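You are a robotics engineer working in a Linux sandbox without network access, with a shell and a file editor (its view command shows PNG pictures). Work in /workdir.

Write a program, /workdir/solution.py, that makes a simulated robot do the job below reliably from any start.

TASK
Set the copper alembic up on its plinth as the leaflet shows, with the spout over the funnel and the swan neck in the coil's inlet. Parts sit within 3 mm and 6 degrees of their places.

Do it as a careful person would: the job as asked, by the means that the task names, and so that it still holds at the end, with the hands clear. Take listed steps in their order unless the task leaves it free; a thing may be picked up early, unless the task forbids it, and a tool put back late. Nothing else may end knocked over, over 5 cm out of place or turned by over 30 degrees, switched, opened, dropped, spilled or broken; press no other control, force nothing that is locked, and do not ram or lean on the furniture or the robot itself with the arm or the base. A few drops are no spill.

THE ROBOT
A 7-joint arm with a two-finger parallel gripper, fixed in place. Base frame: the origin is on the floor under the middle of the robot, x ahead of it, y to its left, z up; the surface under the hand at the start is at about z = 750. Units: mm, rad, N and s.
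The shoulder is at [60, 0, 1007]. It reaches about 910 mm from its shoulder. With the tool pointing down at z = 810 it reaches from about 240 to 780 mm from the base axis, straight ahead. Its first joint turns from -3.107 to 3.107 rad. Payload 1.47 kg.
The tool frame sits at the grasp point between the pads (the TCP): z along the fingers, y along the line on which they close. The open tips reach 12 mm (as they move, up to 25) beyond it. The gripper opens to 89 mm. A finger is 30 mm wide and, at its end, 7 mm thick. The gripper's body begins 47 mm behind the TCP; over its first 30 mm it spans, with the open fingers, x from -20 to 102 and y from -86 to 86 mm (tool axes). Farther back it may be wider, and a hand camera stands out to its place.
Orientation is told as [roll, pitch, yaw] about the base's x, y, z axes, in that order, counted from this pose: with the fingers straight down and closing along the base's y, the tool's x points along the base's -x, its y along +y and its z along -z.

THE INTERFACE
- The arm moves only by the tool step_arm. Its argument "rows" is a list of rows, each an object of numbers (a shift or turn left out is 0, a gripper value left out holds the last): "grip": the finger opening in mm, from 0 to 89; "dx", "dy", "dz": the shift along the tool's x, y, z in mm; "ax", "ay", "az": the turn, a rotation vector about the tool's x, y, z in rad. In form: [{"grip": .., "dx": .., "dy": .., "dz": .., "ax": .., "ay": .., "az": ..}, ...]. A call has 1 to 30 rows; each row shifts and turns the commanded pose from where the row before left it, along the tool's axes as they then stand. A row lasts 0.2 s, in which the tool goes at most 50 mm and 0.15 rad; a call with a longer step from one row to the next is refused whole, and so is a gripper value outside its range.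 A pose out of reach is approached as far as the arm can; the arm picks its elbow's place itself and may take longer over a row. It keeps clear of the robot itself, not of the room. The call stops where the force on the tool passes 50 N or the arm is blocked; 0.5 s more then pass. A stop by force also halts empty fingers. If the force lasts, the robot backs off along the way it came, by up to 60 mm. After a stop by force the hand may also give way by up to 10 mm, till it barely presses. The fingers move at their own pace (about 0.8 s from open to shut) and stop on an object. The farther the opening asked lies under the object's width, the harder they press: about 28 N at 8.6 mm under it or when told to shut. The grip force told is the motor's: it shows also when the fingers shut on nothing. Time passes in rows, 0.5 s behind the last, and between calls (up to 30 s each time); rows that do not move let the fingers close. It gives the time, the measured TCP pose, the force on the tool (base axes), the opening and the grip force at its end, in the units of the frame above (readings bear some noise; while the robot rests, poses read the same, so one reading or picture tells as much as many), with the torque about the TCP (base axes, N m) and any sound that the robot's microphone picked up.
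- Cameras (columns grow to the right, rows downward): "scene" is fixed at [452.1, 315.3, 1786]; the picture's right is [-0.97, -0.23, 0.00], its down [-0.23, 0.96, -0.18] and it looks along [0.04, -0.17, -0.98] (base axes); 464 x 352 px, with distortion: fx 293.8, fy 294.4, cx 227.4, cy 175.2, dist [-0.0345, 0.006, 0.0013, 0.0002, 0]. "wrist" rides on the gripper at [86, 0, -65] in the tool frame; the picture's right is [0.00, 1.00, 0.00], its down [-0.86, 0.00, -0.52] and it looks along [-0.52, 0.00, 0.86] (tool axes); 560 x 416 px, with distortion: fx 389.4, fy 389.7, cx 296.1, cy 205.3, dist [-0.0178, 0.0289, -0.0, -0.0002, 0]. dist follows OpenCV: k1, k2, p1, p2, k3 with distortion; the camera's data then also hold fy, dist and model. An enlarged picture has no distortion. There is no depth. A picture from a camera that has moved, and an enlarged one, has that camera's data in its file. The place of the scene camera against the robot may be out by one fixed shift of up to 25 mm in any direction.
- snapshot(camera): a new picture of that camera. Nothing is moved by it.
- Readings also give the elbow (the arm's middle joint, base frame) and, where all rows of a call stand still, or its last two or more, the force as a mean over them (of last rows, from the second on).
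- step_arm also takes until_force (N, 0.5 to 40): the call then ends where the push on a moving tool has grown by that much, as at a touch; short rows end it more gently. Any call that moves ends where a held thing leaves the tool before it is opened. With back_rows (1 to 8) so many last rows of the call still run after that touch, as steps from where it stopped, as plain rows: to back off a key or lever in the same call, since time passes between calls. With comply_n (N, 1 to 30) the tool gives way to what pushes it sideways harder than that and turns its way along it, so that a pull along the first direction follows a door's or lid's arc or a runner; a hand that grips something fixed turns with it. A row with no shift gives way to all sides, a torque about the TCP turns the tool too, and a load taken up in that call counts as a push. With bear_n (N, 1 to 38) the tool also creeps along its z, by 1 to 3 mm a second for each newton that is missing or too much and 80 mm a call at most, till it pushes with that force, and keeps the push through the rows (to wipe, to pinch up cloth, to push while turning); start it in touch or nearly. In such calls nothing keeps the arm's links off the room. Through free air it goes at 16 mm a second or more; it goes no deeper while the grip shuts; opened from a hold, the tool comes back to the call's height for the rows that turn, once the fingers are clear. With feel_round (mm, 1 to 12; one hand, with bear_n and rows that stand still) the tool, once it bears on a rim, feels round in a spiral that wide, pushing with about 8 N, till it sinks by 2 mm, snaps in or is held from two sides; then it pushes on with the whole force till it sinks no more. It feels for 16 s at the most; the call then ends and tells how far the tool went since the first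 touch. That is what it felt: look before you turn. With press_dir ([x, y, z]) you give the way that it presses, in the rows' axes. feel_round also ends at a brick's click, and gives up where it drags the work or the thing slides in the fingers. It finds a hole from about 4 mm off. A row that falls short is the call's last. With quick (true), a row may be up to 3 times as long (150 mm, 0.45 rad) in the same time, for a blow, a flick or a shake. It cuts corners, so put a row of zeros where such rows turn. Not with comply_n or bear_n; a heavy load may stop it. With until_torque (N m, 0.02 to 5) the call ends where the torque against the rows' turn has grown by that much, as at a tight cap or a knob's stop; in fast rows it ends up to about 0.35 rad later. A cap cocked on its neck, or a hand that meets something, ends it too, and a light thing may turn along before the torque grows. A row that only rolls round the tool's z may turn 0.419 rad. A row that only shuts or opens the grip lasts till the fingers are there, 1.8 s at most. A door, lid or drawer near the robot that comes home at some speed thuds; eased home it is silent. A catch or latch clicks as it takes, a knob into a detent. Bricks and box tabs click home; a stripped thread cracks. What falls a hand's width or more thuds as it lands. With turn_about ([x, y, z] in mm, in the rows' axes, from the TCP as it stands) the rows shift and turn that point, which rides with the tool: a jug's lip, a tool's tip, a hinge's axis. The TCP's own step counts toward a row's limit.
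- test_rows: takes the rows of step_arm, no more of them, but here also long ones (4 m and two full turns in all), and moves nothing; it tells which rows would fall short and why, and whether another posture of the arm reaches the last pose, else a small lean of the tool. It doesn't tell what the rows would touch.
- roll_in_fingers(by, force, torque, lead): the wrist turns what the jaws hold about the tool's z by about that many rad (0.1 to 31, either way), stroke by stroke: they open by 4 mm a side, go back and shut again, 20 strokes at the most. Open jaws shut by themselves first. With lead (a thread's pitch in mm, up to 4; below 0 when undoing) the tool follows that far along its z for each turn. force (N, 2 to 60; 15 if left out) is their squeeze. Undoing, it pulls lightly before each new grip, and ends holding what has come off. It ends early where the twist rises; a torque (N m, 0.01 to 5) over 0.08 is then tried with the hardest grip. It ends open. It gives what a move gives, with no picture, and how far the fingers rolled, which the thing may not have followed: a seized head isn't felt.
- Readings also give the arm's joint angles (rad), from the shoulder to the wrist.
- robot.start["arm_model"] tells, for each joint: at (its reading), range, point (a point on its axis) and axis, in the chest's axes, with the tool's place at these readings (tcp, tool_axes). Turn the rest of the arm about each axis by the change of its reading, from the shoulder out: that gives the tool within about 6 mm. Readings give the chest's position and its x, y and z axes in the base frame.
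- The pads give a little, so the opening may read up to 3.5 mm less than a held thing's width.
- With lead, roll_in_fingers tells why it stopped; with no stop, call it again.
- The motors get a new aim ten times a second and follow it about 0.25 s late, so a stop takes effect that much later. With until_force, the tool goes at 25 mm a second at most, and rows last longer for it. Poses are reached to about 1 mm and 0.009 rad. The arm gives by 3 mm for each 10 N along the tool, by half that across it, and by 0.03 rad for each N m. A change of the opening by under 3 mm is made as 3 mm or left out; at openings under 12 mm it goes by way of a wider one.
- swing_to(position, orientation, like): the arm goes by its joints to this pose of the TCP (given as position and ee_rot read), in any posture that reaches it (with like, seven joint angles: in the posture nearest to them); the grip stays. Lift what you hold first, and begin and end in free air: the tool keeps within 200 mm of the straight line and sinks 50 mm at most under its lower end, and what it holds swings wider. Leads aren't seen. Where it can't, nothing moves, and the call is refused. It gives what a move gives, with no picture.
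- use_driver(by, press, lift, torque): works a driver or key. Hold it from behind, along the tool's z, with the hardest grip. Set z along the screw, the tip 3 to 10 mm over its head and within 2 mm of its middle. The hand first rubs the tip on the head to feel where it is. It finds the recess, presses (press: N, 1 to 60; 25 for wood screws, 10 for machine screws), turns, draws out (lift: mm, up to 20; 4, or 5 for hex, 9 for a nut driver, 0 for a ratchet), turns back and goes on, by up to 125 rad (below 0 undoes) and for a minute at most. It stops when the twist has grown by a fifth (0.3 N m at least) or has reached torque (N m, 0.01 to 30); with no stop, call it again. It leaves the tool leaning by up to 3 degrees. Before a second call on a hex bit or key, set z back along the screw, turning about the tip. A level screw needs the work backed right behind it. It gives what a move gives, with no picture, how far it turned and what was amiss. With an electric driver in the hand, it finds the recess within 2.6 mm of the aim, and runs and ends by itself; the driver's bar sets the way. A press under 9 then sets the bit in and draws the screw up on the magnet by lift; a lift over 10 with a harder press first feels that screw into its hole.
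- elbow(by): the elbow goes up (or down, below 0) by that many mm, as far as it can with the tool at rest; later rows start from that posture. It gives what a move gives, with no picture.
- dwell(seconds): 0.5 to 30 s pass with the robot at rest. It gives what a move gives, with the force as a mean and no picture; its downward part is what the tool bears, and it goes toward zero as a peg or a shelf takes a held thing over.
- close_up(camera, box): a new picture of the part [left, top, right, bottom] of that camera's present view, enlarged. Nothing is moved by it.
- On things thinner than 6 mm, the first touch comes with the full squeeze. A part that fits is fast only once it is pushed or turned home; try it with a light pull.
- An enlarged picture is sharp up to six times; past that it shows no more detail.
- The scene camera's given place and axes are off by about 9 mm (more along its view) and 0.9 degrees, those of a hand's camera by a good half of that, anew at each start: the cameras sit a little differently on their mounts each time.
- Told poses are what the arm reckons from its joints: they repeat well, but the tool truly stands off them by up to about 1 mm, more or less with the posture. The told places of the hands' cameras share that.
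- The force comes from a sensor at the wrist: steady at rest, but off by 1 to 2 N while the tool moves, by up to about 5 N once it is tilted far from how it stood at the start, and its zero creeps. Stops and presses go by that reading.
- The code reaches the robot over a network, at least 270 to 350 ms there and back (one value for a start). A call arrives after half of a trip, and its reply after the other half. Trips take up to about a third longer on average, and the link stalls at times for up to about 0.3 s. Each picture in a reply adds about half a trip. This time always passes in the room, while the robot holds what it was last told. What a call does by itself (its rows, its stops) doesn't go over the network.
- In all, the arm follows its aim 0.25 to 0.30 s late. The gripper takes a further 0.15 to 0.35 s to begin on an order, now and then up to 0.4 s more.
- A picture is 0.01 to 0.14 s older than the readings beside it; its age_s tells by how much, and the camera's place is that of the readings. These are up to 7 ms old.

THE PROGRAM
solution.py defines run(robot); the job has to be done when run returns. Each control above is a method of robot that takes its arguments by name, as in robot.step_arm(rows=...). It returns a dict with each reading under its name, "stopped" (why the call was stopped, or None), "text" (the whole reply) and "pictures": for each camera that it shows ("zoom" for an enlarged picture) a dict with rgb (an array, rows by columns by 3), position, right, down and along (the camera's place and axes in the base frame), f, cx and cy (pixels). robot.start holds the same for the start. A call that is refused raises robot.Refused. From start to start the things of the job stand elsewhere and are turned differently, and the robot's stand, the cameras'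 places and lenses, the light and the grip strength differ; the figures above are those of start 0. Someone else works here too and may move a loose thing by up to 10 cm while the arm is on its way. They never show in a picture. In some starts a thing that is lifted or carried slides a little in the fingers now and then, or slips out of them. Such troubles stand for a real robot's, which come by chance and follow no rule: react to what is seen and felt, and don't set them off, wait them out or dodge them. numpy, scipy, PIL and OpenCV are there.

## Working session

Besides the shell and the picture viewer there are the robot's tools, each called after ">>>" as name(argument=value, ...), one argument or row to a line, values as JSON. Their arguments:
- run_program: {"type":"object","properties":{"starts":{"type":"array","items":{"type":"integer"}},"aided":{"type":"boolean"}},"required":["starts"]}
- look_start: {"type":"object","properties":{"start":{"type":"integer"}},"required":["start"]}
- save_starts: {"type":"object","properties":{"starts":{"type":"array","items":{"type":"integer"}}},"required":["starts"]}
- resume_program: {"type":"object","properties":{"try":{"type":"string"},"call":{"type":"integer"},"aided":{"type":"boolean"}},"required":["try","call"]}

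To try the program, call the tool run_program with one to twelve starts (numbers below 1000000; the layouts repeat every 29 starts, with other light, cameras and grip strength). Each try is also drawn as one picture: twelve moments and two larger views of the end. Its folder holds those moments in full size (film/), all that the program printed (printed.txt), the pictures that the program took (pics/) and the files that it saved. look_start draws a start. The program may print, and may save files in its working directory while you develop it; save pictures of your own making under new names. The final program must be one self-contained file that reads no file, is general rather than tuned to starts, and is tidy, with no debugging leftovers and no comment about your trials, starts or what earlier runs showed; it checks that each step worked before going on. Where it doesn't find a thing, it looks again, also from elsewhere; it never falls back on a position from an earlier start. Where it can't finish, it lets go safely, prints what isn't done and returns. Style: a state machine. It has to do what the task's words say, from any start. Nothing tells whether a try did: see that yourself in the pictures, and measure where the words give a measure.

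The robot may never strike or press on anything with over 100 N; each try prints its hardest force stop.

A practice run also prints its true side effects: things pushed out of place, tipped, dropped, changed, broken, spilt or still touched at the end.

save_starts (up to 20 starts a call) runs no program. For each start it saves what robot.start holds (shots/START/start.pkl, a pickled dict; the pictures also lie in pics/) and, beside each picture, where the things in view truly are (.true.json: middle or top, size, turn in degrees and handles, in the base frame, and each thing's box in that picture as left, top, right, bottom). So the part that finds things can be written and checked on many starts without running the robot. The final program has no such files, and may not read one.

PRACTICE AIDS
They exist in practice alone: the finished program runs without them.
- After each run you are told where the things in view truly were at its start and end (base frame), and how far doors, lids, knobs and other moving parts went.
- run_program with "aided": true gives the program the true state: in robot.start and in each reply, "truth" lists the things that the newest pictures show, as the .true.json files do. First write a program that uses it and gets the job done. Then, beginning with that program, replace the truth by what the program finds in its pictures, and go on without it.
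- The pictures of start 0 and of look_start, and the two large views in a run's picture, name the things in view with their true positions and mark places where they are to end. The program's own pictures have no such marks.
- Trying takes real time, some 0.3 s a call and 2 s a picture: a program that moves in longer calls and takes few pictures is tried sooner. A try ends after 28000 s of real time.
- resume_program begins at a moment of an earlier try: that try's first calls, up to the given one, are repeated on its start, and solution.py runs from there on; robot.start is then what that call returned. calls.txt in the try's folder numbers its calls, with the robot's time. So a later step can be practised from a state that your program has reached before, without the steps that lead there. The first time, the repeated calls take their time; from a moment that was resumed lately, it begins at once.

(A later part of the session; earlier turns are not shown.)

```bash
cd /workdir && cat src/l_job.py
```

```text
# -------------------------------------------------------------------- the job

BACK = shift(0, 0, -BACK_OFF)
MAX_ATTEMPTS = 16
SURE, PRESENT, ABSENT = 0.52, 0.4, 0.27
BOARD_SPOTS = (-300, -160), (-100, -160), (100, -160), (300, -160), (300, 80), (100, 80), (-100, 80), (-300, 80)
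RIM_SPOTS = (-380, 220), (-130, 250), (420, 60), (420, -220), (150, -270), (-150, -270), (-400, -60)
PROBES = [0 * X, *(1.4 * heading(angle) for angle in np.arange(6) * np.pi / 3),
          *(2.7 * heading(angle) for angle in np.arange(10) * np.pi / 5)]


class Job:
    """The state machine: each state is a method that returns the next state."""

    def __init__(self, robot):
        self.robot, self.arm, self.scene, self.mat = robot, Arm(robot), None, None
        self.part = self.transfer = self.grasped = None
        self.awkward, self.early, self.lost, self.doubtful = {}, False, {}, set()
        self.attempts, self.clearness, self.shaken = Counter(), 0.0, False

    def run(self):
        state = self.find_plinth
        while state:
            try:
                state = state()
            except (Setback, self.robot.Refused) as trouble:
                print(f"{state.__name__}: {trouble}")
                state = self.after_setback(state)

    def after_setback(self, state):
        if state == self.give_up:
            return self.report
        if self.attempt("setbacks", 3 * MAX_ATTEMPTS):
            return self.recover if self.mat is not None else self.find_plinth
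        return self.give_up

    def attempt(self, what, limit):
        """Count an attempt; tell whether it is within its limit."""
        self.attempts[what] += 1
        return self.attempts[what] <= limit

    # Moving

    def travel(self, tool, load=None):
        arm = self.arm
        gap = self.transfer.width if load else arm.opening
        legs = self.scene.space(self.part if load else None).route(arm.aim, tool, gap, load)
        if not legs:
            raise NoWay("no free way")
        if load:
            return arm.follow(legs)
        for leg in legs:
            try:
                arm.swing(leg[-1])
            except self.robot.Refused:
                arm.follow([leg])

    def withdraw(self):
        """Draw the empty hand back from whatever it is at, and up over the loose parts."""
        arm, space = self.arm, self.scene.space()
        for tool in (arm.aim @ BACK, raised(arm.aim @ BACK, max(0, TABLE_HEIGHT + 110 - arm.aim[2, 3]))):
            if space.room(tool, arm.opening) > min(8, space.room(arm.aim, arm.opening)):
                arm.feel(tool, 10, 5)

    # Looking

    def visit(self, target, tools):
        """A list with a picture of a point from the first free one of some tool poses; empty if there is none."""
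        space = self.scene.space()

        def free(tool):
            eye = (tool @ CAMERA)[:3, 3]
            return space.room(tool, OPEN) > TRAVEL_ROOM and space.line_room(eye, target + 100 * unit(eye - target)) > 20

        for tool in itertools.islice(filter(free, tools), 3):
            with suppress(NoWay):
                self.travel(tool)
                self.arm.grip(OPEN)
                return [self.arm.look()]
        return []

    def views_of(self, targets, distance, angles=((0.54, 0.0),)):
        return [view for target in targets for lean, roll in angles
                for view in self.visit(target, vantages(target, distance, lean, roll))]

    def board_views(self, spots):
        return self.views_of([apply(self.scene.board, (*spot, MAT_Z)) for spot in spots], 430)

    def sightings(self, views, parts):
        """Look for some parts among all that is known of the others."""
        scene, survey = self.scene, Survey(views, self.scene.board, self.mat)
        survey.explain(*scene.things()[0], 8)
        survey.explain(RINGS, scene.plinth, 1)
        survey.explain(HOLDERS, scene.board, 0)
        for name in scene.places.keys() - {part.name for part in parts}:
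            survey.explain(PARTS[name].shape, scene.places[name])
        return survey.find(parts)

    def perched(self, part):
        """A list with a sighting of a part that has come down on its seat, true or askew; empty if there is none."""
        def slid(guess):
            scores = sum(edginess(view, part.shape, guess, slides) for view in views)
            return np.max(scores), pose(slides[np.argmax(scores)]) @ guess

        seat, slides = self.scene.seat(part), ground_grid(np.eye(4), (-24, -24), (24.1, 24.1), 1.5, 0).reshape(-1, 3)
        views = self.views_of([apply(seat, part.shape.middle)], 240, ((0.7, -0.8), (0.7, 0.8)))
        guesses = [raised(turn(tilt * heading(angle), seat[:3, 3]) @ seat, height) @ spun
                   for tilt, height in ((0, 0), (0, part.sink), (0.2, min(part.sink, 12)), (0.2, part.sink), (0.5, part.sink + 8))
                   for angle in np.arange(6 if tilt else 1) * np.pi / 3
                   for spun in spins(6 if part.folds == 1 and not part.flat else 1)]
        guesses = [seat, *(guess for _, guess in sorted(map(slid, guesses), key=lambda found: -found[0])[:10])]
        place, fit = max((self.refit(views, part, guess, (3, 3, 3, 0.12, 0.12, 0.3), (3, 1.8, 1)) for guess in guesses),
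                         key=lambda found: found[1].support)
        return [Sighting(part, place, fit.support)] if fit.support > SURE else []

    def note(self, sightings):
        for seen in sightings:
            self.scene.places[seen.part.name] = seen.place
            self.lost.pop(seen.part.name, None)
            if seen.doubtful:
                self.doubtful.add(seen.part.name)

    def lose(self, part):
        self.lost[part.name] = self.scene.places.pop(part.name)[:3, 3]
        print(f"The {part.name} is not where it was.")

    def refit(self, views, part, guess, leeway, blurs):
        return fit_pose(views, part.shape, guess, leeway, blurs, others=self.scene.things(part)[1:])

    def locate(self, views, part, guess):
        """A part's exact pose from close pictures, and how well they support it."""
        starts = guess @ spins(18)[:3 if part.name == "stove ring" else 1]
        place, fit = max((self.refit(views, part, start, (3, 3, 2, 0.08, 0.08, 0.1), (3, 1.8, 1, 0.6)) for start in starts),
                         key=lambda found: found[1].support)
        if part.name == "coil" and fit.support > ABSENT:
            view = self.square_on(views, place @ shift(0, 0, 46), 0.985)
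            place, fit = self.refit(views, part, fit_spoke(view, place), (1, 1, 1, 0.03, 0.03, 0.01), (1.5, 0.6))
            place = fit_spoke(view, place)
        return place, fit.support

    def square_on(self, views, frame, cosine):
        """The picture that looks best along a frame's z axis; a new one is added if none does so well enough."""
        def squareness(camera):
            return abs(facing(frame, camera[:3, 3]))

        if max(squareness(view.pose) for view in views) < cosine:
            tools = np.concatenate([vantages(frame[:3, 3], 190, lean, roll)
                                    for lean in (0.2, 1.0) for roll in (-2.4, -1.2, 0, 1.2, 2.4)])
            tools = sorted(tools, key=lambda tool: -min(np.sqrt(cosine), squareness(tool @ CAMERA)))
            views += self.visit(frame[:3, 3], tools)
        return max(views, key=lambda view: squareness(view.pose))

    def faced(self, views, part, place):
        """The thermometer's pose with its face on the side that has the ticks."""
        view = self.square_on(views, place @ DIAL, 0.6)
        fits = [self.refit(views, part, turned, (1, 1, 1, 0.04, 0.04, 0.06), (1.5, 0.8, 0.5))[0] for turned in place @ spins(2)]
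        ticks = max(tick_contrast(view, fitted @ DIAL) for fitted in fits) > 0.003
        return max(fits, key=lambda fitted: facing(fitted @ DIAL, view.pose[:3, 3]) * (1 if ticks else -1))

    def check_others(self, views, part):
        """Make sure that the loose parts in the pictures are still where they were."""
        scene = self.scene
        for other in scene.to_do():
            if other is not part and other.name in scene.places:
                middle = apply(scene.places[other.name], other.shape.middle)
                showing = [view for view in views if view.covers(view.project(middle), 15)
                           and not view.screened(middle[None], scene.things(other)[3:])[0]]
                if showing:
                    fit = self.refit(showing, other, scene.places[other.name], (2, 2, 1, 0.05, 0.05, 0.05), (2, 1))[1]
                    if fit.count > 60 and fit.support < ABSENT and self.attempt(("missed", other.name), 2):
                        self.lose(other)

    def look_at_load(self, leeway, search=True):
        """Take a picture and find in it how the part sits in the fingers."""
        arm, shape = self.arm, self.part.shape
        if not self.holding():
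            raise Setback(f"the {self.part.name} has left the fingers")
        view = arm.look()
        riding = copy.copy(view)
        riding.pose = CAMERA @ arm.mount
        others = [(other, inverse(arm.aim) @ place) for other, place in self.scene.things(self.part)[1:]]

        def fitted(guess, leeway, blurs, spacing=1.5):
            return fit_pose([riding], shape, guess, leeway, blurs, spacing, others, about=np.zeros(3))

        def best(found, count):
            found = [(place, other) for place, other in found if other.count > 0.5 * fit.count]
            return sorted(found, key=lambda pair: -pair[1].support)[:count]

        self.grasped, fit = fitted(self.grasped, leeway, (2.5, 1.2, 0.6, 0.35))
        if search and fit.support < 0.87 * self.clearness:
            slid = best((fitted(nudge((x, 0, z, 0, tilt, 0)) @ self.grasped, (5, 0.7, 5, 0.03, 0.15, 0.03), (2.5, 1.2), 3.0)
                         for x, z, tilt in itertools.product((-7, 0, 7), (-7, 0, 7, 14), (-0.25, 0, 0.25))), 4)
            for place, better in best((fitted(place, (1.5, 0.7, 1.5, 0.02, 0.04, 0.02), (1.2, 0.6, 0.35)) for place, _ in slid), 1):
                if better.support > 1.27 * fit.support:
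                    self.grasped, fit = place, better
        if search:
            self.clearness = fit.support
            if fit.support < ABSENT:
                raise Setback(f"the {self.part.name} cannot be made out in the fingers")
        view.screens.append((shape, inverse(riding.pose) @ self.grasped))
        return view

    def holding(self):
        return self.grasped is not None and self.arm.laden and self.arm.gap > max(3, self.transfer.width - 12)

    def has_slid(self):
        slide = self.grasped @ self.transfer.hold
        return np.linalg.norm(slide[:3, 3]) > 4 or np.linalg.norm(turn_between(np.eye(4), slide)) > 0.07

    def apparent_target(self, views):
        """The transfer's target, moved to where the pictures show what is to bear the part."""
        scene, part, target = self.scene, self.part, self.transfer.target
        if not self.transfer.goal.sink:
            return target
        if not scene.near_seat(part, target):
            return fit_group(views, [(HOLDERS, scene.board)], target[:3, 3], scene.things(part)[3:])[0] @ target
        scene.register(views, part)
        for bearer in map(PARTS.get, part.bearers):
            scene.places[bearer.name], _ = self.refit(views, bearer, scene.places[bearer.name],
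                                                      (0.4, 0.4, 0.15, 0.003, 0.003, 0.003), (0.8, 0.4))
        return scene.borne(part) @ nearest_alike(part, scene.seat(part), target)

    # States

    def find_plinth(self):
        arm = self.arm
        if not self.attempt("plinth", 3):
            return self.give_up
        arm.glide(raised(arm.aim, 1220 - arm.aim[2, 3]), stride=45)
        for spot in ((560, 80), (520, -220), (420, 380), (380, 0)):
            arm.swing(vantages(np.array([*spot, TABLE_HEIGHT]), 600, 0.54, 0)[0])
            plinth = spot_plinth(arm.look())
            if plinth is not None:
                plinth = pose(plinth[:3, 3]) @ turn(np.arctan2(plinth[1, 0], plinth[0, 0]) * Z)
                self.scene = Scene(plinth, plinth)
                return self.survey
        raise Setback("the plinth is not to be seen")

    def survey(self):
        scene, arm = self.scene, self.arm
        close = self.views_of([scene.plinth[:3, 3]], 270,
                              ((0.3, -2.2), (0.6, -1.2), (1.2, 0), (0, 0), (0.6, 1.2), (0.3, 2.2)))
        wide = self.board_views(BOARD_SPOTS)
        mount, board, plinth, fit = calibrate(close + wide, scene.plinth)
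        if fit.support < PRESENT:
            raise Setback("the board does not look as it should")
        arm.mount, scene.board, scene.plinth = mount, board, plinth
        for view in wide:
            view.pose = view.told @ mount
        self.mat = mat_tint(wide, board)
        scene.leaflet = Survey(wide, board, self.mat).leaflet()
        self.lost = dict.fromkeys(PARTS)
        self.note(self.sightings(wide, scene.to_do()))
        for part in scene.to_do():
            if part.name in scene.places:
                transfer = scene.when_due(part).plan(part)
                if transfer is None or transfer.cost > EASY_COST:
                    self.awkward[part.name] = transfer.cost if transfer else np.inf
        return self.choose

    def search(self):
        """Look for the lost parts: round their last places, then over the board, then beyond its rim."""
        scene = self.scene
        for name, last in list(self.lost.items()):
            if last is not None and scene.space().over_plinth(last):
                self.note(self.perched(PARTS[name]))
            if last is not None and name in self.lost:
                spots = [(last[0] + x, last[1] + y, TABLE_HEIGHT) for x, y in ((-60, -60), (60, -60), (60, 60), (-60, 60))]
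                self.note(self.sightings(self.views_of(np.array(spots), 340), [PARTS[name]]))
        views = []
        for spots in (BOARD_SPOTS, RIM_SPOTS):
            if self.lost:
                views += self.board_views(spots)
                self.note(self.sightings(views, scene.to_do()))
        self.lost.clear()
        return self.choose

    def choose(self):
        to_do = self.scene.to_do()
        if not to_do:
            return self.review
        self.part, self.early = to_do[0], False
        if not self.attempt(self.part.name, MAX_ATTEMPTS):
            return self.give_up
        if self.part.name not in self.scene.places:
            if not self.attempt(("searched", self.part.name), 5):
                return self.give_up
            self.lost.setdefault(self.part.name)
        if self.lost:
            return self.search
        if self.shaken:
            return self.review
        for part in to_do[1:]:
            transfer = part.name in self.awkward and part.name in self.scene.places and self.scene.plan_ahead(part)
            if transfer and transfer.cost < self.awkward[part.name] - 1:
                self.part, self.early = part, True
                break
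        return self.inspect

    def inspect(self):
        scene, part = self.scene, self.part
        guess = scene.places[part.name]
        views = self.views_of([apply(guess, part.shape.middle)], 200, ((0.2, -1.0), (0.2, 1.0)))
        if not views:
            raise Setback(f"there is no view of the {part.name}")
        place, support = self.locate(views, part, guess)
        if support < SURE or part.name in self.doubtful:
            self.doubtful.discard(part.name)
            for seen in self.sightings(views, [part]):
                place, support = max((place, support), self.locate(views, part, seen.place), key=lambda found: found[1])
        if support < PRESENT:
            self.lose(part)
            return self.choose
        scene.places[part.name] = place
        self.check_others(views, part)
        if self.lost or np.linalg.norm(apply(place, part.shape.middle) - apply(guess, part.shape.middle)) > 30:
            return self.choose
        if part.name == "thermometer":
            scene.places[part.name] = self.faced(views, part, place)
        if scene.seated(part):
            return self.choose
        self.transfer = scene.plan_ahead(part) if self.early else scene.plan(part)
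        if self.transfer is None:
            self.doubtful.add(part.name)
            self.awkward.pop(part.name, None)
            if not self.attempt(("reached", part.name), 3):
                return self.give_up
            raise Setback(f"the {part.name} cannot be reached")
        return self.grasp

    def grasp(self):
        arm, part, transfer = self.arm, self.part, self.transfer
        arm.grip(transfer.width + SLACK)
        self.travel(transfer.source @ transfer.hold @ BACK)
        views = [arm.look()]
        place, fit = self.refit(views, part, transfer.source, (1, 1, 0.5, 0.01, 0.01, 0.015), (2, 1, 0.5))
        self.check_others(views, part)
        if fit.support < PRESENT - 0.05 or self.lost:
            raise Setback(f"things have changed round the {part.name}")
        tool = place @ transfer.hold
        touched = arm.feel(tool @ shift(0, 0, -30), 7, 5) or arm.feel(tool, 7, 4)
        if touched and np.linalg.norm((arm.aim - tool)[:3, 3]) > 2:
            raise Setback(f"the hand met something at the {part.name}")
        arm.grip(0)
        if not -4.5 < arm.gap - transfer.width < 2:
            raise Setback(f"the {part.name} is not in the fingers")
        self.grasped, self.clearness = inverse(tool_of(arm.reading)) @ place, fit.support
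        self.awkward.pop(part.name, None)
        arm.follow([self.scene.space(part).lift(tool, transfer.width, (part.shape, self.grasped), transfer.lift)], 18)
        self.look_at_load((1.0, 0.7, 1.0, 0.02, 0.03, 0.02))
        return self.carry

    def carry(self):
        if self.has_slid():
            self.reroute(elsewhere=False)
        hover = raised(self.transfer.target, self.transfer.goal.rise + LIFT)
        self.travel(hover @ inverse(self.grasped), (self.part.shape, self.grasped))
        return self.insert

    def reroute(self, elsewhere):
        transfer = self.scene.landing(self.part, self.transfer, inverse(self.grasped), elsewhere)
        if transfer is None:
            raise Setback(f"there is nowhere to put the {self.part.name}")
        self.transfer = transfer

    def insert(self):
        """Lower the part; where it meets a rim, lift it and try a little aside."""
        arm, part, goal = self.arm, self.part, self.transfer.goal
        views = [self.look_at_load((0.7, 0.4, 0.7, 0.01, 0.02, 0.01))]
        if self.has_slid():
            return self.carry
        target = self.apparent_target(views)
        arm.glide(*(raised(target, height) @ inverse(self.grasped) for height in (goal.rise + 12, goal.sink + 8)), stride=10)
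        for aside in PROBES if goal.sink else PROBES[:1]:
            views = [views[0], self.look_at_load((0.4, 0.3, 0.4, 0.005, 0.01, 0.005))]
            if self.has_slid():
                arm.glide(raised(arm.aim, goal.rise + LIFT - goal.sink - 8))
                return self.carry
            target = self.apparent_target(views)
            tool = pose(aside) @ target @ inverse(self.grasped)
            arm.glide(raised(tool, goal.sink + 3))
            arm.trim(raised(tool, goal.sink + 3))
            if arm.creep(raised(tool, -3), 3) and 2 < (arm.aim - tool)[2, 3] < goal.sink - 3:
                arm.creep(raised(tool, -2), 6)
            self.look_at_load((0.4, 0.3, 0.4, 0.005, 0.01, 0.005), search=False)
            place = arm.aim @ self.grasped
            short, tilt = (place - target)[2, 3], angle_between(place[:3, 2], target[:3, 2])
            if short < min(4, goal.sink / 2) and tilt < 0.07 or not goal.sink and short < 8:
                self.scene.places[part.name] = pose(target[:3, 3], place[:3, :3]) if goal.sink else place
                return self.release
            arm.glide(raised(arm.aim, goal.sink + 8 - short), stride=5)
        arm.glide(raised(arm.aim, goal.rise + LIFT - goal.sink - 8))
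        raise Setback(f"the {part.name} does not go home")

    def release(self):
        self.arm.grip(self.transfer.width + SLACK)
        self.grasped = None
        self.arm.glide(self.arm.aim @ BACK, stride=8)
        return self.check

    def check(self):
        """See where the part has come to rest; if that is not plain, it is inspected anew."""
        scene, part = self.scene, self.part
        views, guess = [self.arm.look()], scene.places[part.name]
        if scene.near_seat(part, guess):
            before = scene.plinth
            scene.register(views, part)
            guess = scene.plinth @ inverse(before) @ guess
        scene.places[part.name], fit = self.refit(views, part, guess, (0.7, 0.7, 0.3, 0.005, 0.005, 0.02), (1.5, 0.8, 0.4))
        self.early = False
        return self.inspect if fit.support < PRESENT - 0.05 and scene.seated(part) else self.choose

    def recover(self):
        """Put down what is still held, or else free the hand; then take the part up afresh."""
        arm, scene = self.arm, self.scene
        if self.holding():
            self.clearness = 1.0
            self.look_at_load((1.5, 0.7, 1.5, 0.02, 0.04, 0.02))
            self.reroute(elsewhere=not self.attempt(("held", self.part.name), 1))
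            return self.carry
        if self.grasped is not None:
            scene.places[self.part.name], self.grasped = arm.aim @ self.grasped, None
            self.shaken = scene.space().over_plinth(scene.places[self.part.name][:3, 3])
            self.lose(self.part)
        if arm.opening == 0 and arm.gap > 3:
            arm.grip(min(OPEN, round(arm.gap) + SLACK))
        self.withdraw()
        return self.choose

    def review(self):
        """Look the still over from the front, to see that what was seated still is."""
        scene, self.shaken = self.scene, False
        views = self.views_of([apply(scene.plinth, (x, 0, z)) for x, z in ((-70, 170), (60, 110))], 290, ((1.5, 0),))
        for part in filter(scene.seated, PARTS.values()) if views else ():
            place, fit = self.refit(views, part, scene.places[part.name], (1, 1, 0.5, 0.01, 0.01, 0.02), (2, 1, 0.6))
            if fit.count > 100 and fit.support < ABSENT and self.attempt(("missed", part.name), 2):
                self.lose(part)
            elif part.name == "thermometer":
                scene.places[part.name] = self.faced(views, part, place)
        return self.choose if scene.to_do() else self.report

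    def give_up(self):
        """Let go of what is held, on something that bears it, and draw back."""
        arm = self.arm
        if self.holding():
            with suppress(Setback, self.robot.Refused):
                self.reroute(elsewhere=True)
                self.carry()
            arm.feel(raised(arm.aim, TABLE_HEIGHT - arm.aim[2, 3]), 3, 3)
        self.grasped = None
        if arm.opening == 0:
            arm.grip(min(OPEN, round(arm.gap) + SLACK))
            self.withdraw()
        return self.report

    def report(self):
        to_do = self.scene.to_do() if self.scene else PARTS.values()
        print("Not done: " + ", ".join(part.name for part in to_do) if to_do else "The alembic is set up.")


def run(robot):
    Job(robot).run()
```

```bash
cd /workdir && cat src/j_planning.py src/k_scene.py
```

```text
# ------------------------------------------------------------ planning grasps

BACK_OFF, LIFT, SLACK, GROUND_ROOM, TRANSFER_COST = 42.0, 25.0, 12.0, 0.7, 2.5


def blindness(part, tool, width):
    """How little the hand's camera would show of the worst slide of a part between the pads."""
    eye = apply(tool, CAMERA[:3, 3])
    rows = part.shape.edges(eye, 3.0)
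    points = apply(inverse(tool), rows[:, :3])
    sight = apply(inverse(CAMERA), points)
    shown = (np.abs(sight[:, :2]) < sight[:, 2:] * (0.65, 0.5)).all(1) & ~hand(width).hides(points, CAMERA[:3, 3])
    across = unit(np.cross(rows[:, 3:6], rows[:, :3] - eye)) @ tool[:3, :3]
    slopes = np.c_[across[:, [0, 2]], np.cross(points, across)[:, 1] / part.shape.radius][shown]
    edge_on = part.flat * max(0, 1 - abs(eye[1]) / 40)
    return 0.3 / (0.3 + np.linalg.eigvalsh(slopes.T @ slopes)[0]) + 0.6 * edge_on


class Holds:
    """Ways to hold a part: tool poses in its frame, with their widths and costs.

    Holds that differ only by a small shift are of one kind.
    """

    def __init__(self, part, ways, least_room=2.0):
        self.part, self.least_room, self.sure = part, least_room, set()
        self.tools, self.widths, self.costs, kinds = map(np.array, zip(*sorted(ways, key=lambda way: way[2])))
        _, self.typical, self.kinds = np.unique(kinds, axis=0, return_index=True, return_inverse=True)

    def confirm(self, k):
        """Reckon a hold's cost with the part's whole shape; tell whether that was done before."""
        if k in self.sure:
            return True
        self.sure.add(k)
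        points, width = apply(inverse(self.tools[k]), self.part.shape.fine_skin), self.widths[k]
        if not hand(width + 1.5).room(points) or any(hand(width + SLACK).room(points + back * Z) < 3.5
                                                     for back in (0, 12, 24, 36)):
            self.costs[k] = np.inf
        else:
            self.costs[k] += blindness(self.part, self.tools[k], width)
        return False


@cache
def all_holds(name, spare):
    """A part's holds; those with a long line of contact in the middle of the pads cost least."""
    part, ways = PARTS[name], []
    for number, grip in enumerate(grip for grip in part.grips if spare or not grip.spare):
        line, tip = unit(grip.line), fingertip(grip.width)
        across = np.array(grip.across or (X if line[1] else Y), float)
        contact = grip.middle + np.outer(np.linspace(-grip.half, grip.half, 41), line)
        square = pose(grip.middle, np.c_[np.cross(line, across), across, -line])
        turns = spins(2 if grip.across else ROUND, line, grip.middle)[:ROUND // part.folds]
        for (k, lean), depth, aside in itertools.product(enumerate(spins(36, Y)), (0, 2.7, 6, 9, 13, 18), (0, -6, 6, -11, 11)):
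            tool = square @ lean @ shift(aside, 0, depth - tip)
            x, _, z = apply(inverse(tool), contact).T
            length = 2 * grip.half * np.mean((np.abs(x) < 13.5) & (z < tip - 1.5) & (z > tip - 30))
            if length > 3:
                cost = grip.cost + 5 / min(length, 16) + 0.015 * abs(aside) + 0.01 * abs(depth - 9)
                ways += [(spun, grip.width, cost + 0.4 * (1 + spun[2, 2]), (number, k, m)) for m, spun in enumerate(turns @ tool)]
    return Holds(part, ways)


def squeeze(room):
    return 3 / np.clip(room, 0.1, 12)


class Rest:
    """A pose at which a part rests, and what each hold costs there: a guess at first, till it is confirmed.

    The part fits sink mm deep into what bears it, and is free rise mm above its rest.
    From an unsteady rest it sinks into a final one when it is let go.
    """

    def __init__(self, holds, place, space, sink=0.0, rise=0.0, final=None):
        self.holds, self.sink, self.rise, self.final = holds, sink, rise, final or self
        self.places, self.sure, self.wide = holds.part.alike(place), set(), space
        tools = self.places @ holds.tools[holds.typical, None]
        strains, which = np.full(tools.shape[:2], np.inf), tools[..., 2, 2] < 0.1
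        strains[which] = self.strain(tools[which], -0.1)[0]
        lowest = np.array([(hand(width + SLACK).corners @ spun[:, 2, :3].T).min(0)
                           for width, spun in zip(holds.widths[holds.typical], tools)])
        skin = apply(place, holds.part.shape.skin)
        room = holds.tools[:, :, 3] @ self.places[:, 2].T + lowest[holds.kinds] - (skin[:, 2] - space.above_ground(skin)).min()
        self.costs = np.where(room > GROUND_ROOM, strains[holds.kinds] + squeeze(room), np.inf)
        self.best = self.costs.min(1)

    @cached_property
    def space(self):
        return self.wide.around(apply(self.places[0], self.holds.part.grips[0].middle))

    def stations(self, tool):
        """The tool at the part, backed off from it, and with the part lifted."""
        return np.stack([tool, tool @ shift(0, 0, -BACK_OFF), raised(tool, self.rise + LIFT)], -3)

    def strain(self, tools, least):
        """What it costs the arm to work at tool poses, and where its joints are then."""
        joints, room, links = solve_arm(self.stations(tools))
        room = room.reshape(-1, 3).min(1)
        return np.where(room > least, np.maximum(0, 0.5 - room) + np.abs(joints[::3, [4, 6]]) @ (0.15, 0.05), np.inf), links

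    def spun(self, k):
        """Of the poses that are all the same to the part, the best for a hold."""
        return self.places[self.costs[k].argmin()]

    def cost(self, tool, width):
        there, back, up = self.stations(tool)
        least, space, room = self.holds.least_room, self.space, np.inf
        for station, gap, spare in ((there, width + SLACK, 0), (there, width, 0), (back, width + SLACK, 4), (up, width, 2),
                                    ((there + back) / 2, width + SLACK, 0)):
            room = min(room, space.hand_room(station, gap) - spare)
            if room <= least:
                return np.inf
        strain, links = self.strain(tool, 0.03)
        room = min(room, min(map(space.arm_room, links)) - 5)
        ground = space.above_ground(apply(there, np.r_[hand(width).corners[:8], hand(width + SLACK).corners])).min()
        return strain[0] + squeeze(min(room, ground)) if room > least and ground > GROUND_ROOM else np.inf

    def confirm(self, k):
        """Reckon a hold's cost with all that stands round it; tell whether that was done before."""
        at = k, self.costs[k].argmin()
        if at in self.sure:
            return True
        self.sure.add(at)
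        self.costs[at] = self.cost(self.spun(k) @ self.holds.tools[k], self.holds.widths[k])
        self.best[k] = self.costs[k].min()
        return False


@dataclass
class Transfer:
    """The first move of a plan: a hold, the part's pose before and after, and the whole plan's cost."""
    hold: np.ndarray
    width: float
    source: np.ndarray
    lift: float
    target: np.ndarray
    goal: Rest
    cost: float


def first_transfer(rests, direct=True):
    """The first step of the best way to bring a part from the first rest to the second, by way of any others."""
    holds = rests[0].holds

    def through(a, b):
        return TRANSFER_COST + holds.costs + rests[a].final.best + rests[b].best

    def measure(a, b):
        while True:
            costs = through(a, b)
            k = costs.argmin()
            if costs[k] == np.inf or (holds.confirm(k) and rests[a].final.confirm(k) and rests[b].confirm(k)):
                chosen[a, b] = k
                return costs[k]

    chosen, nodes = {}, range(len(rests))
    lengths = np.array([[through(a, b).min() for b in nodes] for a in nodes])
    if not direct:
        lengths[0, 1] = np.inf
    way = shortest_way(lengths, measure)
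    if not way:
        return None
    k, goal = chosen[way[0]], rests[way[0][1]]
    source = rests[0].places[0]
    spin = inverse(source) @ rests[0].spun(k)
    return Transfer(spin @ holds.tools[k], holds.widths[k], source, rests[0].rise + LIFT, goal.spun(k) @ inverse(spin), goal,
                    sum(lengths[pair] for pair in way))


def cheapest(rests):
    """The rest at which a part is best put down with its only hold, or None."""
    while rests:
        rest = min(rests, key=lambda option: option.best[0])
        if rest.best[0] == np.inf:
            return None
        if rest.confirm(0):
            return rest
# ------------------------------------------------------------------ the scene

HOLDER_DEPTH, PLAY, EASY_COST = 12.0, 0.3, 6.0


def rocked(shape, place):
    """The turn in which a shape comes to rest on level ground: onto its lowest side close by."""
    sides = ConvexHull(apply(pose(axes=place[:3, :3]), shape.fine_skin - shape.skin.mean(0))).equations
    down = sides[np.argmax(sides[:, 3] - 1000 * np.maximum(0, sides[:, 2] + 0.8)), :3]
    return turn(aligning(down, -Z)) @ pose(axes=place[:3, :3])


def nearest_alike(part, seat, place):
    return max(part.alike(seat), key=lambda alike: (alike * place)[:3, :3].sum())


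def misfit(part, place, seat):
    """How far a part stands from a seat: sideways, in height and in angle."""
    away = apply(place, part.shape.middle) - apply(seat, part.shape.middle)
    angle = (angle_between(place[:3, 2], seat[:3, 2]) if part.folds == ROUND
             else np.linalg.norm(turn_between(place, nearest_alike(part, seat, place))))
    return np.hypot(*away[:2]), abs(away[2]), angle


class Scene:
    """Where the board, the plinth, the leaflet and the parts were last seen."""

    def __init__(self, board, plinth):
        self.board, self.plinth, self.leaflet, self.places = board, plinth, None, {}

    def seat(self, part):
        return self.plinth @ part.seat

    def seated(self, part):
        return part.name in self.places and np.less(misfit(part, self.places[part.name], self.seat(part)),
                                                    (3.0, 2.2, 0.09)).all()

    def near_seat(self, part, place):
        return np.less(misfit(part, place, self.seat(part))[:2], (12, part.sink + 12)).all()

    def to_do(self):
        return [part for part in PARTS.values() if not self.seated(part)]

    def things(self, without=None):
        leaflet = (UNSEEN, self.board) if self.leaflet is None else (LEAFLET, self.leaflet)
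        return [leaflet, (PLINTH, self.plinth), (HOLDERS, self.board),
                *((PARTS[name].shape, place) for name, place in self.places.items() if PARTS[name] is not without)]

    def space(self, without=None):
        return Space(self.board, self.things(without))

    def register(self, views, without):
        """Move the plinth and what is seated on it to where the pictures show them."""
        names = [part.name for part in PARTS.values() if part is not without and self.seated(part)]
        things = [(PLINTH, self.plinth), *((PARTS[name].shape, self.places[name]) for name in names)]
        motion, fit = fit_group(views, things, self.seat(without)[:3, 3], self.things(without)[3:])
        self.plinth = motion @ self.plinth
        self.places.update({name: motion @ self.places[name] for name in names})
        return fit

    def borne(self, part):
        """The motion that takes a part's seat to where its bearers stand, less what their play can make up."""
        wanted, found = [], []
        for bearer in map(PARTS.get, part.bearers):
            mouth = bearer.shape.skin[:, 2].max() * Z
            wanted.append(apply(self.seat(bearer), mouth))
            away = (apply(self.places[bearer.name], mouth) - wanted[-1]) * (1, 1, 0)
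            found.append(wanted[-1] + unit(away) * max(0, np.linalg.norm(away) - PLAY))
        motion = pose(found[0] - wanted[0]) if found else np.eye(4)
        if len(found) > 1:
            motion = motion @ turn(aligning(*((b - a) * (1, 1, 0) for a, b in (wanted, found))), wanted[0])
            motion = pose((found[1] - apply(motion, wanted[1])) * (0.25, 0.25, 0)) @ motion
        return motion

    def when_due(self, part):
        """The scene as it will be when it is a part's turn."""
        later = copy.deepcopy(self)
        for earlier in itertools.takewhile(lambda other: other is not part, self.to_do()):
            later.places[earlier.name] = self.seat(earlier)
        return later

    def source(self, holds):
        part, place = holds.part, self.places[holds.part.name]
        rise = part.sink + part.covers if self.near_seat(part, place) else HOLDER_DEPTH
        return Rest(holds, place, self.space(part), rise=rise)

    def destination(self, holds):
        part = holds.part
        return Rest(holds, self.seat(part), self.space(part), part.sink, part.sink + part.covers)

    def free_spots(self, part, space, count):
        """Roomy spots on the mat, within easy reach and not far from a part."""
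        spots = ground_grid(self.board, (-300, -150), (300, 70), 15, MAT_Z).reshape(-1, 3)
        room = cKDTree(space.cloud[len(space.rim):, :2]).query(spots[:, :2])[0] - min(part.shape.radius, 50)
        far = (0.12 * np.abs(np.hypot(*spots[:, :2].T) - 480)
               + 0.04 * np.linalg.norm(spots - self.places[part.name][:3, 3], axis=1))
        merit = np.where(room > 12, np.minimum(room, 70) - far, -np.inf)
        for _ in range(count):
            if merit.max() > -np.inf:
                best = spots[merit.argmax()]
                merit[np.linalg.norm(spots - best, axis=1) < 120] = -np.inf
                yield best

    def stages(self, holds, space):
        """Rests at which a part can be put down to be taken in another way."""
        def laid(spot, turned, final=None):
            return Rest(holds, settled(self.board, part.shape, pose(spot - apply(turned, part.shape.middle)) @ turned),
                        space, final=final)

        part, rests = holds.part, []
        lying = pose(axes=self.places[part.name][:3, :3])
        lying = turn(-1.65 * Y) if lying[2, 2] < -0.8 else lying
        steady = rocked(part.shape, lying)
        for spot in self.free_spots(part, space, 2):
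            rests += [laid(spot, spun) for spun in spins(1 if part.folds > 1 else 8) if part.stands]
            rests += [laid(spot, spun @ lying, laid(spot, spun @ steady)) for spun in spins(8) if steady[2, 2] < 0.8]
        rests += [Rest(holds, self.board @ seat, space, HOLDER_DEPTH, HOLDER_DEPTH) for seat in part.holder]
        return [rest for rest in rests if space.load_room(part.shape, raised(rest.places[0], rest.rise + 6)) > 4]

    def plan(self, part):
        """The next transfer that brings a part towards its seat, or None."""
        for spare in (False, True):
            holds = all_holds(part.name, spare)
            ends = [self.source(holds), self.destination(holds)]
            transfer = first_transfer(ends)
            if transfer is None or transfer.cost > EASY_COST:
                transfer = first_transfer(ends + self.stages(holds, self.space(part)))
            if transfer:
                return transfer

    def blocker(self, part):
        """A loose part without which a part could be taken, or None."""
        for other in self.to_do():
            if other is not part and other.name in self.places:
                cleared = copy.deepcopy(self)
                if np.linalg.norm((cleared.places.pop(other.name) - self.places[part.name])[:3, 3]) < 170 and cleared.plan(part):
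                    return other

    def plan_ahead(self, part):
        """A transfer that puts a part aside now, to where it can be reached when it is due, or None."""
        holds, later = all_holds(part.name, False), self.when_due(part)
        space = Space(self.board, self.things(part) + later.things(part))
        return first_transfer([self.source(holds), later.destination(holds), *self.stages(holds, space)], direct=False)

    def landing(self, part, transfer, hold, elsewhere):
        """A transfer for a part that is in the hand: to its former target or else to a spare rest; or None."""
        holds, space = Holds(part, [(hold, transfer.width, 0.0, (0,))], least_room=1.0), self.space(part)
        former = Rest(holds, transfer.target, space, transfer.goal.sink, transfer.goal.rise)
        goal = not elsewhere and cheapest([former]) or cheapest(self.stages(holds, space))
        return goal and replace(transfer, hold=hold, target=goal.spun(0), goal=goal)
```

```bash
cd /workdir && cat src/c_kit.py src/e_robot.py
```

```text
# ------------------------------------------------------------------- the kit
# A part's frame has its origin in the middle of its foot and z up its axis.
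# The plinth's frame lies in its top: x runs from the still towards the phial,
# y away from the front. All sizes are those of the kit itself.

COPPER, BRASS, IRON, STEEL, AMBER, WALNUT, BEECH, PAPER, MAT, TABLE = range(10)
MAT_Z, TABLE_Z = -14.0, -23.0
STILL_X, COOLER_X, PHIAL_X = -90.0, 50.0, 108.0
ROUND = 24


def hoop(inner, outer, low, high):
    return [(inner, low), (outer, low), (outer, high), (inner, high)]


def holder(x, y, bore, radius, height):
    return Lathe([(0, 0), (radius, 0), (radius, height), (bore, height), (bore, 1), (0, 1)],
                 BEECH, shift(x, y, MAT_Z))


WORM = np.array([*(21.56 * heading(k * np.pi / 8) + (6.15 + 0.471 * k) * Z for k in range(81)),
                 (18.8, 9, 42.9), (7.4, 8.7, 48.8), (0.8, 1, 48.2), (0, 0, 52)])
SPOKE = Tube(WORM[81:83], 1.5, COPPER).skin(1.0)
DIAL = shift(0, 0, 31) @ turn(np.pi / 2 * X)
RINGS = Shape(*(Lathe(hoop(bore, bore + 2.8, 0, height), BRASS, shift(x, 0, 0)) for x, bore, height in (
    (STILL_X, 20.8, 4.9), (STILL_X, 29.7, 5.85), (COOLER_X, 20.8, 5.85), (PHIAL_X, 16.75, 5.8))), grain=2.0)
PLINTH = Shape(Box((-139.6, -49.6, MAT_Z + 1), (139.6, 49.6, -1), WALNUT), *RINGS.solids)
HOLDERS = Shape(holder(104.5, -160, 5.0, 11, 15.7), holder(300, -45, 2.95, 9, 15.7),
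                holder(180, 75, 6.5, 12, 55.8), holder(320, 75, 5.5, 11.5, 11.6))
BOARD = Shape(Box((-370, -215, TABLE_Z), (370, 120, MAT_Z), BEECH), grain=40.0)
MAT_SHEET = Shape(Box((-361.5, -206.5, MAT_Z - 0.1), (361.5, 111.5, MAT_Z), MAT), grain=40.0)
LEAFLET = Shape(Box((-210, -1, 0), (210, 1, 323), PAPER, turn(-0.61 * X)), grain=12.0)
BENCH = Shape(Box((-640, -600, TABLE_Z), (-435, -127, 132)), grain=10.0)
UNSEEN = Shape(Box((-450, -300, 0), (450, 300, 75)),
               Box((-150, 0, 0), (450, 1, 340), frame=shift(0, 125, TABLE_Z) @ turn(-0.6 * X)), grain=30.0)


@dataclass
class Grip:
    """Where the pads take a part: a line of contact and the width across it. Spare grips serve when others fail."""
    middle: tuple
    half: float
    width: float
    line: tuple = (0, 0, 1)
    across: tuple = None
    cost: float = 0.0
    spare: bool = False


@dataclass
class Part:
    """A part and its seat on the plinth.

    sink is how deep it fits into what bears it, and covers how much of the
    way down before that leads over another part. It looks the same at folds
    even turns about its axis. holder lists its seats in its holder on the
    board; stands tells whether it stands safely without one.
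    """
    name: str
    shape: Shape
    grips: list
    seat: np.ndarray
    sink: float
    bearers: tuple = ()
    covers: float = 0.0
    folds: int = ROUND
    flat: bool = False
    stands: bool = True
    holder: np.ndarray = ()

    def alike(self, place):
        """The poses in which the part looks just as it does in this one."""
        return place @ spins(self.folds)

    @property
    def colours(self):
        colours = {solid.colour for solid in self.shape.solids}
        return sorted(colours | {PAPER} if AMBER in colours else colours)


PARTS = {part.name: part for part in (
    Part("burner", Shape(Lathe(
        [(0, 0), (18.3, 0), (19.9, 1.3), (19.9, 20), (7, 27), (7, 34), (3, 34), (2.5, 41), (0, 41)], BRASS)),
        [Grip((0, 0, 13.5), 6.5, 40)], shift(STILL_X, 0, 0), 5),
    Part("stove ring", Shape(
        Lathe([(25.9, 0), (28.2, 0), (28.95, 0.9), (28.95, 11.9), (25.9, 11.9)], IRON),
        Lathe(hoop(25.9, 28.95, 40.25, 51.7), IRON),
        *(Box((26.25, -4, 12), (28.75, 4, 40), IRON, turned) for turned in spins(6))),
        [Grip((0, 0, 46), 6, 58)], shift(STILL_X, 0, 0), 6, covers=35, folds=6),
    Part("boiler", Shape(Lathe(
        [(0, 0), (23.8, 0), (25.4, 1.3), (25.4, 4.9), (32.7, 4.9), (39.8, 12.7), (42.5, 24), (41.1, 36.4),
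         (33.1, 46.8), (23.95, 53.1), (23.95, 65), (24.95, 66), (23.95, 67), (21.3, 67), (21.3, 52), (0, 52)],
        COPPER)),
        [Grip((0, 0, 61), 6, 49), Grip((0, 0, 2.6), 2.3, 51, spare=True)], shift(STILL_X, 0, 47), 5, ("stove ring",)),
    Part("column", Shape(Lathe(
        [(18.3, 0), (20.2, 0), (20.2, 7.7), (24.97, 7.7), (24.97, 10.5), (23.97, 11.6), (23.97, 46),
         (24.97, 46.9), (23.97, 47.9), (21.3, 47.9), (21.3, 10), (18.3, 10)], COPPER)),
        [Grip((0, 0, 37), 11, 49)], shift(STILL_X, 0, 106), 8, ("boiler",)),
    Part("sieve", Shape(Lathe(
        [(0, 0), (19.6, 0), (20.65, 1.2), (20.65, 2.95), (2.95, 2.95), (2.95, 42), (6, 42), (6, 53), (4, 55),
         (0, 55)], STEEL)),
        [Grip((0, 0, 47.5), 5.5, 12), Grip((0, 0, 27), 12, 5.9, spare=True)], shift(STILL_X, 0, 116), 38, ("column",)),
    Part("helmet", Shape(Lathe(
        [(17, 0), (19.8, 0), (20.7, 1), (20.7, 6.8), (23.9, 6.8), (27.9, 14.3), (28.95, 23.3), (25, 34.8),
         (15.85, 44), (9.45, 51), (9, 60), (6.05, 60), (6.05, 42), (17, 25)], COPPER)),
        [Grip((0, 0, 56), 4, 18, cost=0.3), Grip((0, 0, 22), 6, 57)], shift(STILL_X, 0, 147), 7, ("column",),
        covers=17),
    Part("pedestal", Shape(Lathe(
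        [(0, 0), (19, 0), (19.9, 1), (19.9, 7), (6.85, 13), (6.85, 72), (24.85, 78), (24.85, 85.7),
         (20.6, 85.7), (20.6, 81), (0, 81)], IRON)),
        [Grip((0, 0, 82), 4, 50), Grip((0, 0, 50), 15, 14, cost=0.3)], shift(COOLER_X, 0, 0), 6),
    Part("phial", Shape(Lathe(
        [(0, 0), (14.4, 0), (16, 1.3), (16, 32), (8.47, 37.8), (8.47, 51.5), (8, 52), (5.3, 52), (5.3, 35),
         (0, 35)], AMBER, stripes=[(16, 8.8), (16, 27.9)])),
        [Grip((0, 0, 24), 8, 32), Grip((0, 0, 45.5), 6, 17, cost=0.2)], shift(PHIAL_X, 0, 0), 6),
    Part("funnel", Shape(Lathe(
        [(0, 0), (3, 0), (4.48, 2.2), (4.48, 12), (8, 12), (8, 14), (7, 14), (16, 26), (16, 34), (14.4, 34),
         (14.4, 27), (4, 14.5), (0, 14.5)], STEEL)),
        [Grip((0, 0, 30), 4, 32), Grip((0, 0, 7), 5, 9, spare=True)], shift(PHIAL_X, 0, 40), 12, ("phial",),
        stands=False, holder=[shift(104.5, -160, MAT_Z + 4)]),
    Part("bucket", Shape(
        Lathe([(0, 0), (18.8, 0), (20.1, 1), (20.1, 5.1), (27.85, 5.1), (27.85, 60.2), (28.75, 61), (27.85, 62),
               (25.2, 62), (25.2, 8), (0, 8)], COPPER),
        Tube([(27, 0, 21.8), (52, 0, 20), (56, 0, 18.5), (58, 0, 14), (58, 0, 5)], 2.75, BRASS)),
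        [Grip((0, 0, 51), 11, 56), Grip((0, 0, 17), 11, 56, spare=True)], shift(COOLER_X, 0, 81), 5, ("pedestal",), folds=1),
    Part("coil", Shape(
        Lathe([(18.3, 0), (23.1, 0), (24.3, 0.9), (24.3, 3), (18.3, 3)], COPPER),
        Lathe([(0, 51.4), (4.2, 51.4), (7.96, 58.5), (7.96, 73.5), (7.4, 74), (5.5, 74), (5.5, 62), (0, 62)],
              BRASS),
        Tube(WORM, 2.85, COPPER)),
        [Grip((0, 0, 67), 7, 16), Grip((0, 0, 22), 20, 48.6, spare=True)], shift(COOLER_X, 0, 89), 54, ("bucket",), folds=1),
    Part("swan neck", Shape(
        Lathe([(0, 46), (4, 46), (5.4, 48), (5.4, 56), (9, 56), (9, 79.8), (3.4, 79.8), (3.4, 65), (0, 65)], BRASS),
        Tube([(8, 0, 68), (50, 0, 79.7), (100, 0, 68), (132.3, 0, 49), (140, 0, 36.6), (140, 0, 0)], 3.8, COPPER)),
        [Grip((68, 0, 75.5), 14, 7.6, line=(50, 0, -11.7)), Grip((31, 0, 74.4), 14, 7.6, line=(42, 0, 11.7), spare=True),
         Grip((116, 0, 58.6), 14, 7.6, line=(32.3, 0, -19), spare=True), Grip((140, 0, 17), 15, 7.6, spare=True)],
        shift(STILL_X, 0, 151), 12, ("helmet", "coil"),
        folds=1, flat=True, stands=False, holder=shift(180, 75, MAT_Z) @ spins(18, -Z)[:6]),
    Part("thermometer", Shape(
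        Lathe([(0, 0), (1.4, 0), (2.48, 1.9), (2.48, 13), (5, 13), (5, 19), (0, 19)], STEEL),
        Lathe([(0, -6), (13.96, -6), (13.96, 6), (13, 6), (13, 6.3), (0, 6.3)], STEEL, DIAL)),
        [Grip((0, 0, 31), 6, 28, line=(0, 1, 0), across=(1, 0, 0)), Grip((0, 0, 33), 10, 12, across=(0, 1, 0)),
         Grip((0, 0, 31), 6, 28, line=(0, 1, 0), spare=True), Grip((0, 0, 7.5), 5, 5, across=(1, 0, 0), spare=True)],
        shift(STILL_X, 0, 218), 13,
        ("swan neck",), folds=1, flat=True, stands=False, holder=shift(300, -45, MAT_Z + 3) @ spins(18)),
)}
# ------------------------------------------------------- the hand and the arm

OPEN = 89.0
TOOL_AT_REST = np.diag([-1.0, 1.0, -1.0])
CAMERA = pose((86, 0, -65), np.array([[0, 1, 0], -unit((0.856, 0, 0.517)), unit((-0.517, 0, 0.856))]).T)
SHOULDER = np.array([60.0, 0.0, 1007.0])
UPPER_ARM, FOREARM, WRIST = (52.5, 293.0), (-77.5, 342.5), (76.0, 246.8)
ARM_RADIUS = 62.0


def fingertip(gap):
    """How far the tips stand beyond the TCP; the fingers swing on 55 mm links."""
    return np.sqrt(55 ** 2 - (gap / 2 - 9) ** 2) - 30


class Hand:
    """The gripper and its camera at one opening, as blocks in the tool's frame."""

    def __init__(self, gap):
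        tip, pad = fingertip(gap), gap / 2
        self.blocks = np.array([
            [(-15, pad, tip - 38), (15, pad + 7, tip)],
            [(-15, pad + 4, tip - 38), (15, pad + 13, tip - 19)],
            [(-18, pad + 3, tip - 58), (18, pad + 24, tip - 34)],
            [(-19, pad - 8, -80), (19, pad + 41, tip - 50)],
            [(-21, -52, -80), (21, 52, -47)],
            [(-50, -55, -160), (45, 55, -77)],
            [(66, -22, -100), (108, 22, -46)],
            [(30, -14, -150), (95, 14, -70)]], np.float32)
        corners = np.array(list(itertools.product((0, 1), repeat=3)))
        corners = self.blocks[:, corners, np.arange(3)].reshape(-1, 3)
        self.corners = np.r_[corners, corners * (1, -1, 1)]
        self.fingers = np.r_[self.blocks[:4], self.blocks[:4, ::-1] * (1, -1, 1)]
        self.fingers = np.stack([self.fingers.min(1) - 1.0, self.fingers.max(1) + 1.0])

    def hides(self, points, eye):
        """Which points lie behind the fingers, seen from the eye."""
        crossings = (self.fingers[:, :, None] - eye) / (points - eye + 1e-9)
        return (crossings.min(0).max(-1) < np.minimum(crossings.max(0).min(-1), 1)).any(0)

    def room(self, points):
        """The distance to the nearest of some points, up to 40 mm."""
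        x, y, z = points.T
        near = (z > -200) & (z < 65) & (x > -90) & (x < 150) & (np.abs(y) < 125)
        points = np.array([x[near], np.abs(y[near]), z[near]], np.float32)[:, None]
        out = np.maximum(self.blocks[:, 0].T[..., None] - points, points - self.blocks[:, 1].T[..., None])
        return float(np.sqrt((np.maximum(out, 0) ** 2).sum(0).min(initial=1600)))


@cache
def hand(gap):
    return Hand(gap)


def solve_arm(tools):
    """Joint angles with the elbow up for tool poses, the room left to the limits, and the arm's joints."""
    tools = np.asarray(tools).reshape(-1, 4, 4)
    along, place = tools[:, :3, 2], tools[:, :3, 3] - SHOULDER
    upper, fore = np.hypot(*UPPER_ARM), np.hypot(*FOREARM)
    forearm = unit(unit(place * (1, 1, 0)) - 0.3 * Z)
    for _ in range(25):
        hinge = unit(np.cross(forearm, along))
        inward = np.cross(hinge, along)
        wrist = place - WRIST[1] * along + WRIST[0] * inward
        span, outward = np.linalg.norm(wrist, axis=1), unit(wrist * (1, 1, 0))
        bend = np.arccos(np.clip((span ** 2 - upper ** 2 - fore ** 2) / (2 * upper * fore), -1, 1))
        lean = np.arccos(wrist[:, 2] / span) - np.arctan2(fore * np.sin(bend), upper + fore * np.cos(bend))
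        pitch = lean + bend - np.arctan2(*FOREARM)
        before = forearm
        forearm = unit(0.3 * forearm + np.sin(pitch)[:, None] * outward + np.cos(pitch)[:, None] * Z)
    level = np.cross(Z, outward)
    shoulder = lean - np.arctan2(*UPPER_ARM)

    def dot(a, b):
        return (a * b).sum(1)

    joints = np.c_[np.arctan2(outward[:, 1], outward[:, 0]), shoulder, 0 * span, pitch - shoulder,
                   np.arctan2(-dot(hinge, np.cross(level, forearm)), dot(hinge, level)),
                   np.arccos(np.clip(dot(forearm, along), -1, 1)),
                   np.arctan2(-dot(tools[:, :3, 0], hinge), -dot(tools[:, :3, 0], inward))]
    room = np.min([(upper + fore - 6 - span) / 60, 3.0 - joints[:, 3], 1.9 - np.abs(joints[:, 4]),
                   joints[:, 5] - 0.3, 2.8 - joints[:, 5], 2.85 - np.abs(joints[:, 6]),
                   (np.hypot(*wrist[:, :2].T) - 130) / 100, 1 - 200 * np.linalg.norm(forearm - before, axis=1)],
                  axis=0)
    elbow = upper * (np.sin(lean)[:, None] * outward + np.cos(lean)[:, None] * Z)
    return joints, room, SHOULDER + np.stack([elbow, wrist, place - WRIST[1] * along, place - 170 * along], 1)


def tool_at(joints):
    """The tool's pose at joint angles as solve_arm gives them."""
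    swivel, shoulder, _, elbow, roll, pitch, twist = joints
    return (pose(SHOULDER) @ turn(swivel * Z) @ turn(shoulder * Y) @ shift(UPPER_ARM[0], 0, UPPER_ARM[1])
            @ turn(elbow * Y) @ shift(FOREARM[0], 0, FOREARM[1]) @ turn(roll * Z) @ turn(pitch * Y)
            @ shift(-WRIST[0], 0, WRIST[1]) @ turn((twist + np.pi) * Z))


def tool_of(reading):
    return pose(reading["position"], Rotation.from_euler("xyz", reading["ee_rot"]).as_matrix() @ TOOL_AT_REST)


def rows_along(poses):
    """The step_arm rows that lead through a chain of tool poses."""
    rows = []
    for a, b in itertools.pairwise(poses):
        step = inverse(a) @ b
        numbers = np.r_[step[:3, 3], turn_between(np.eye(4), step)]
        rows.append(dict(zip(("dx", "dy", "dz", "ax", "ay", "az"), map(float, numbers))))
    return rows
```

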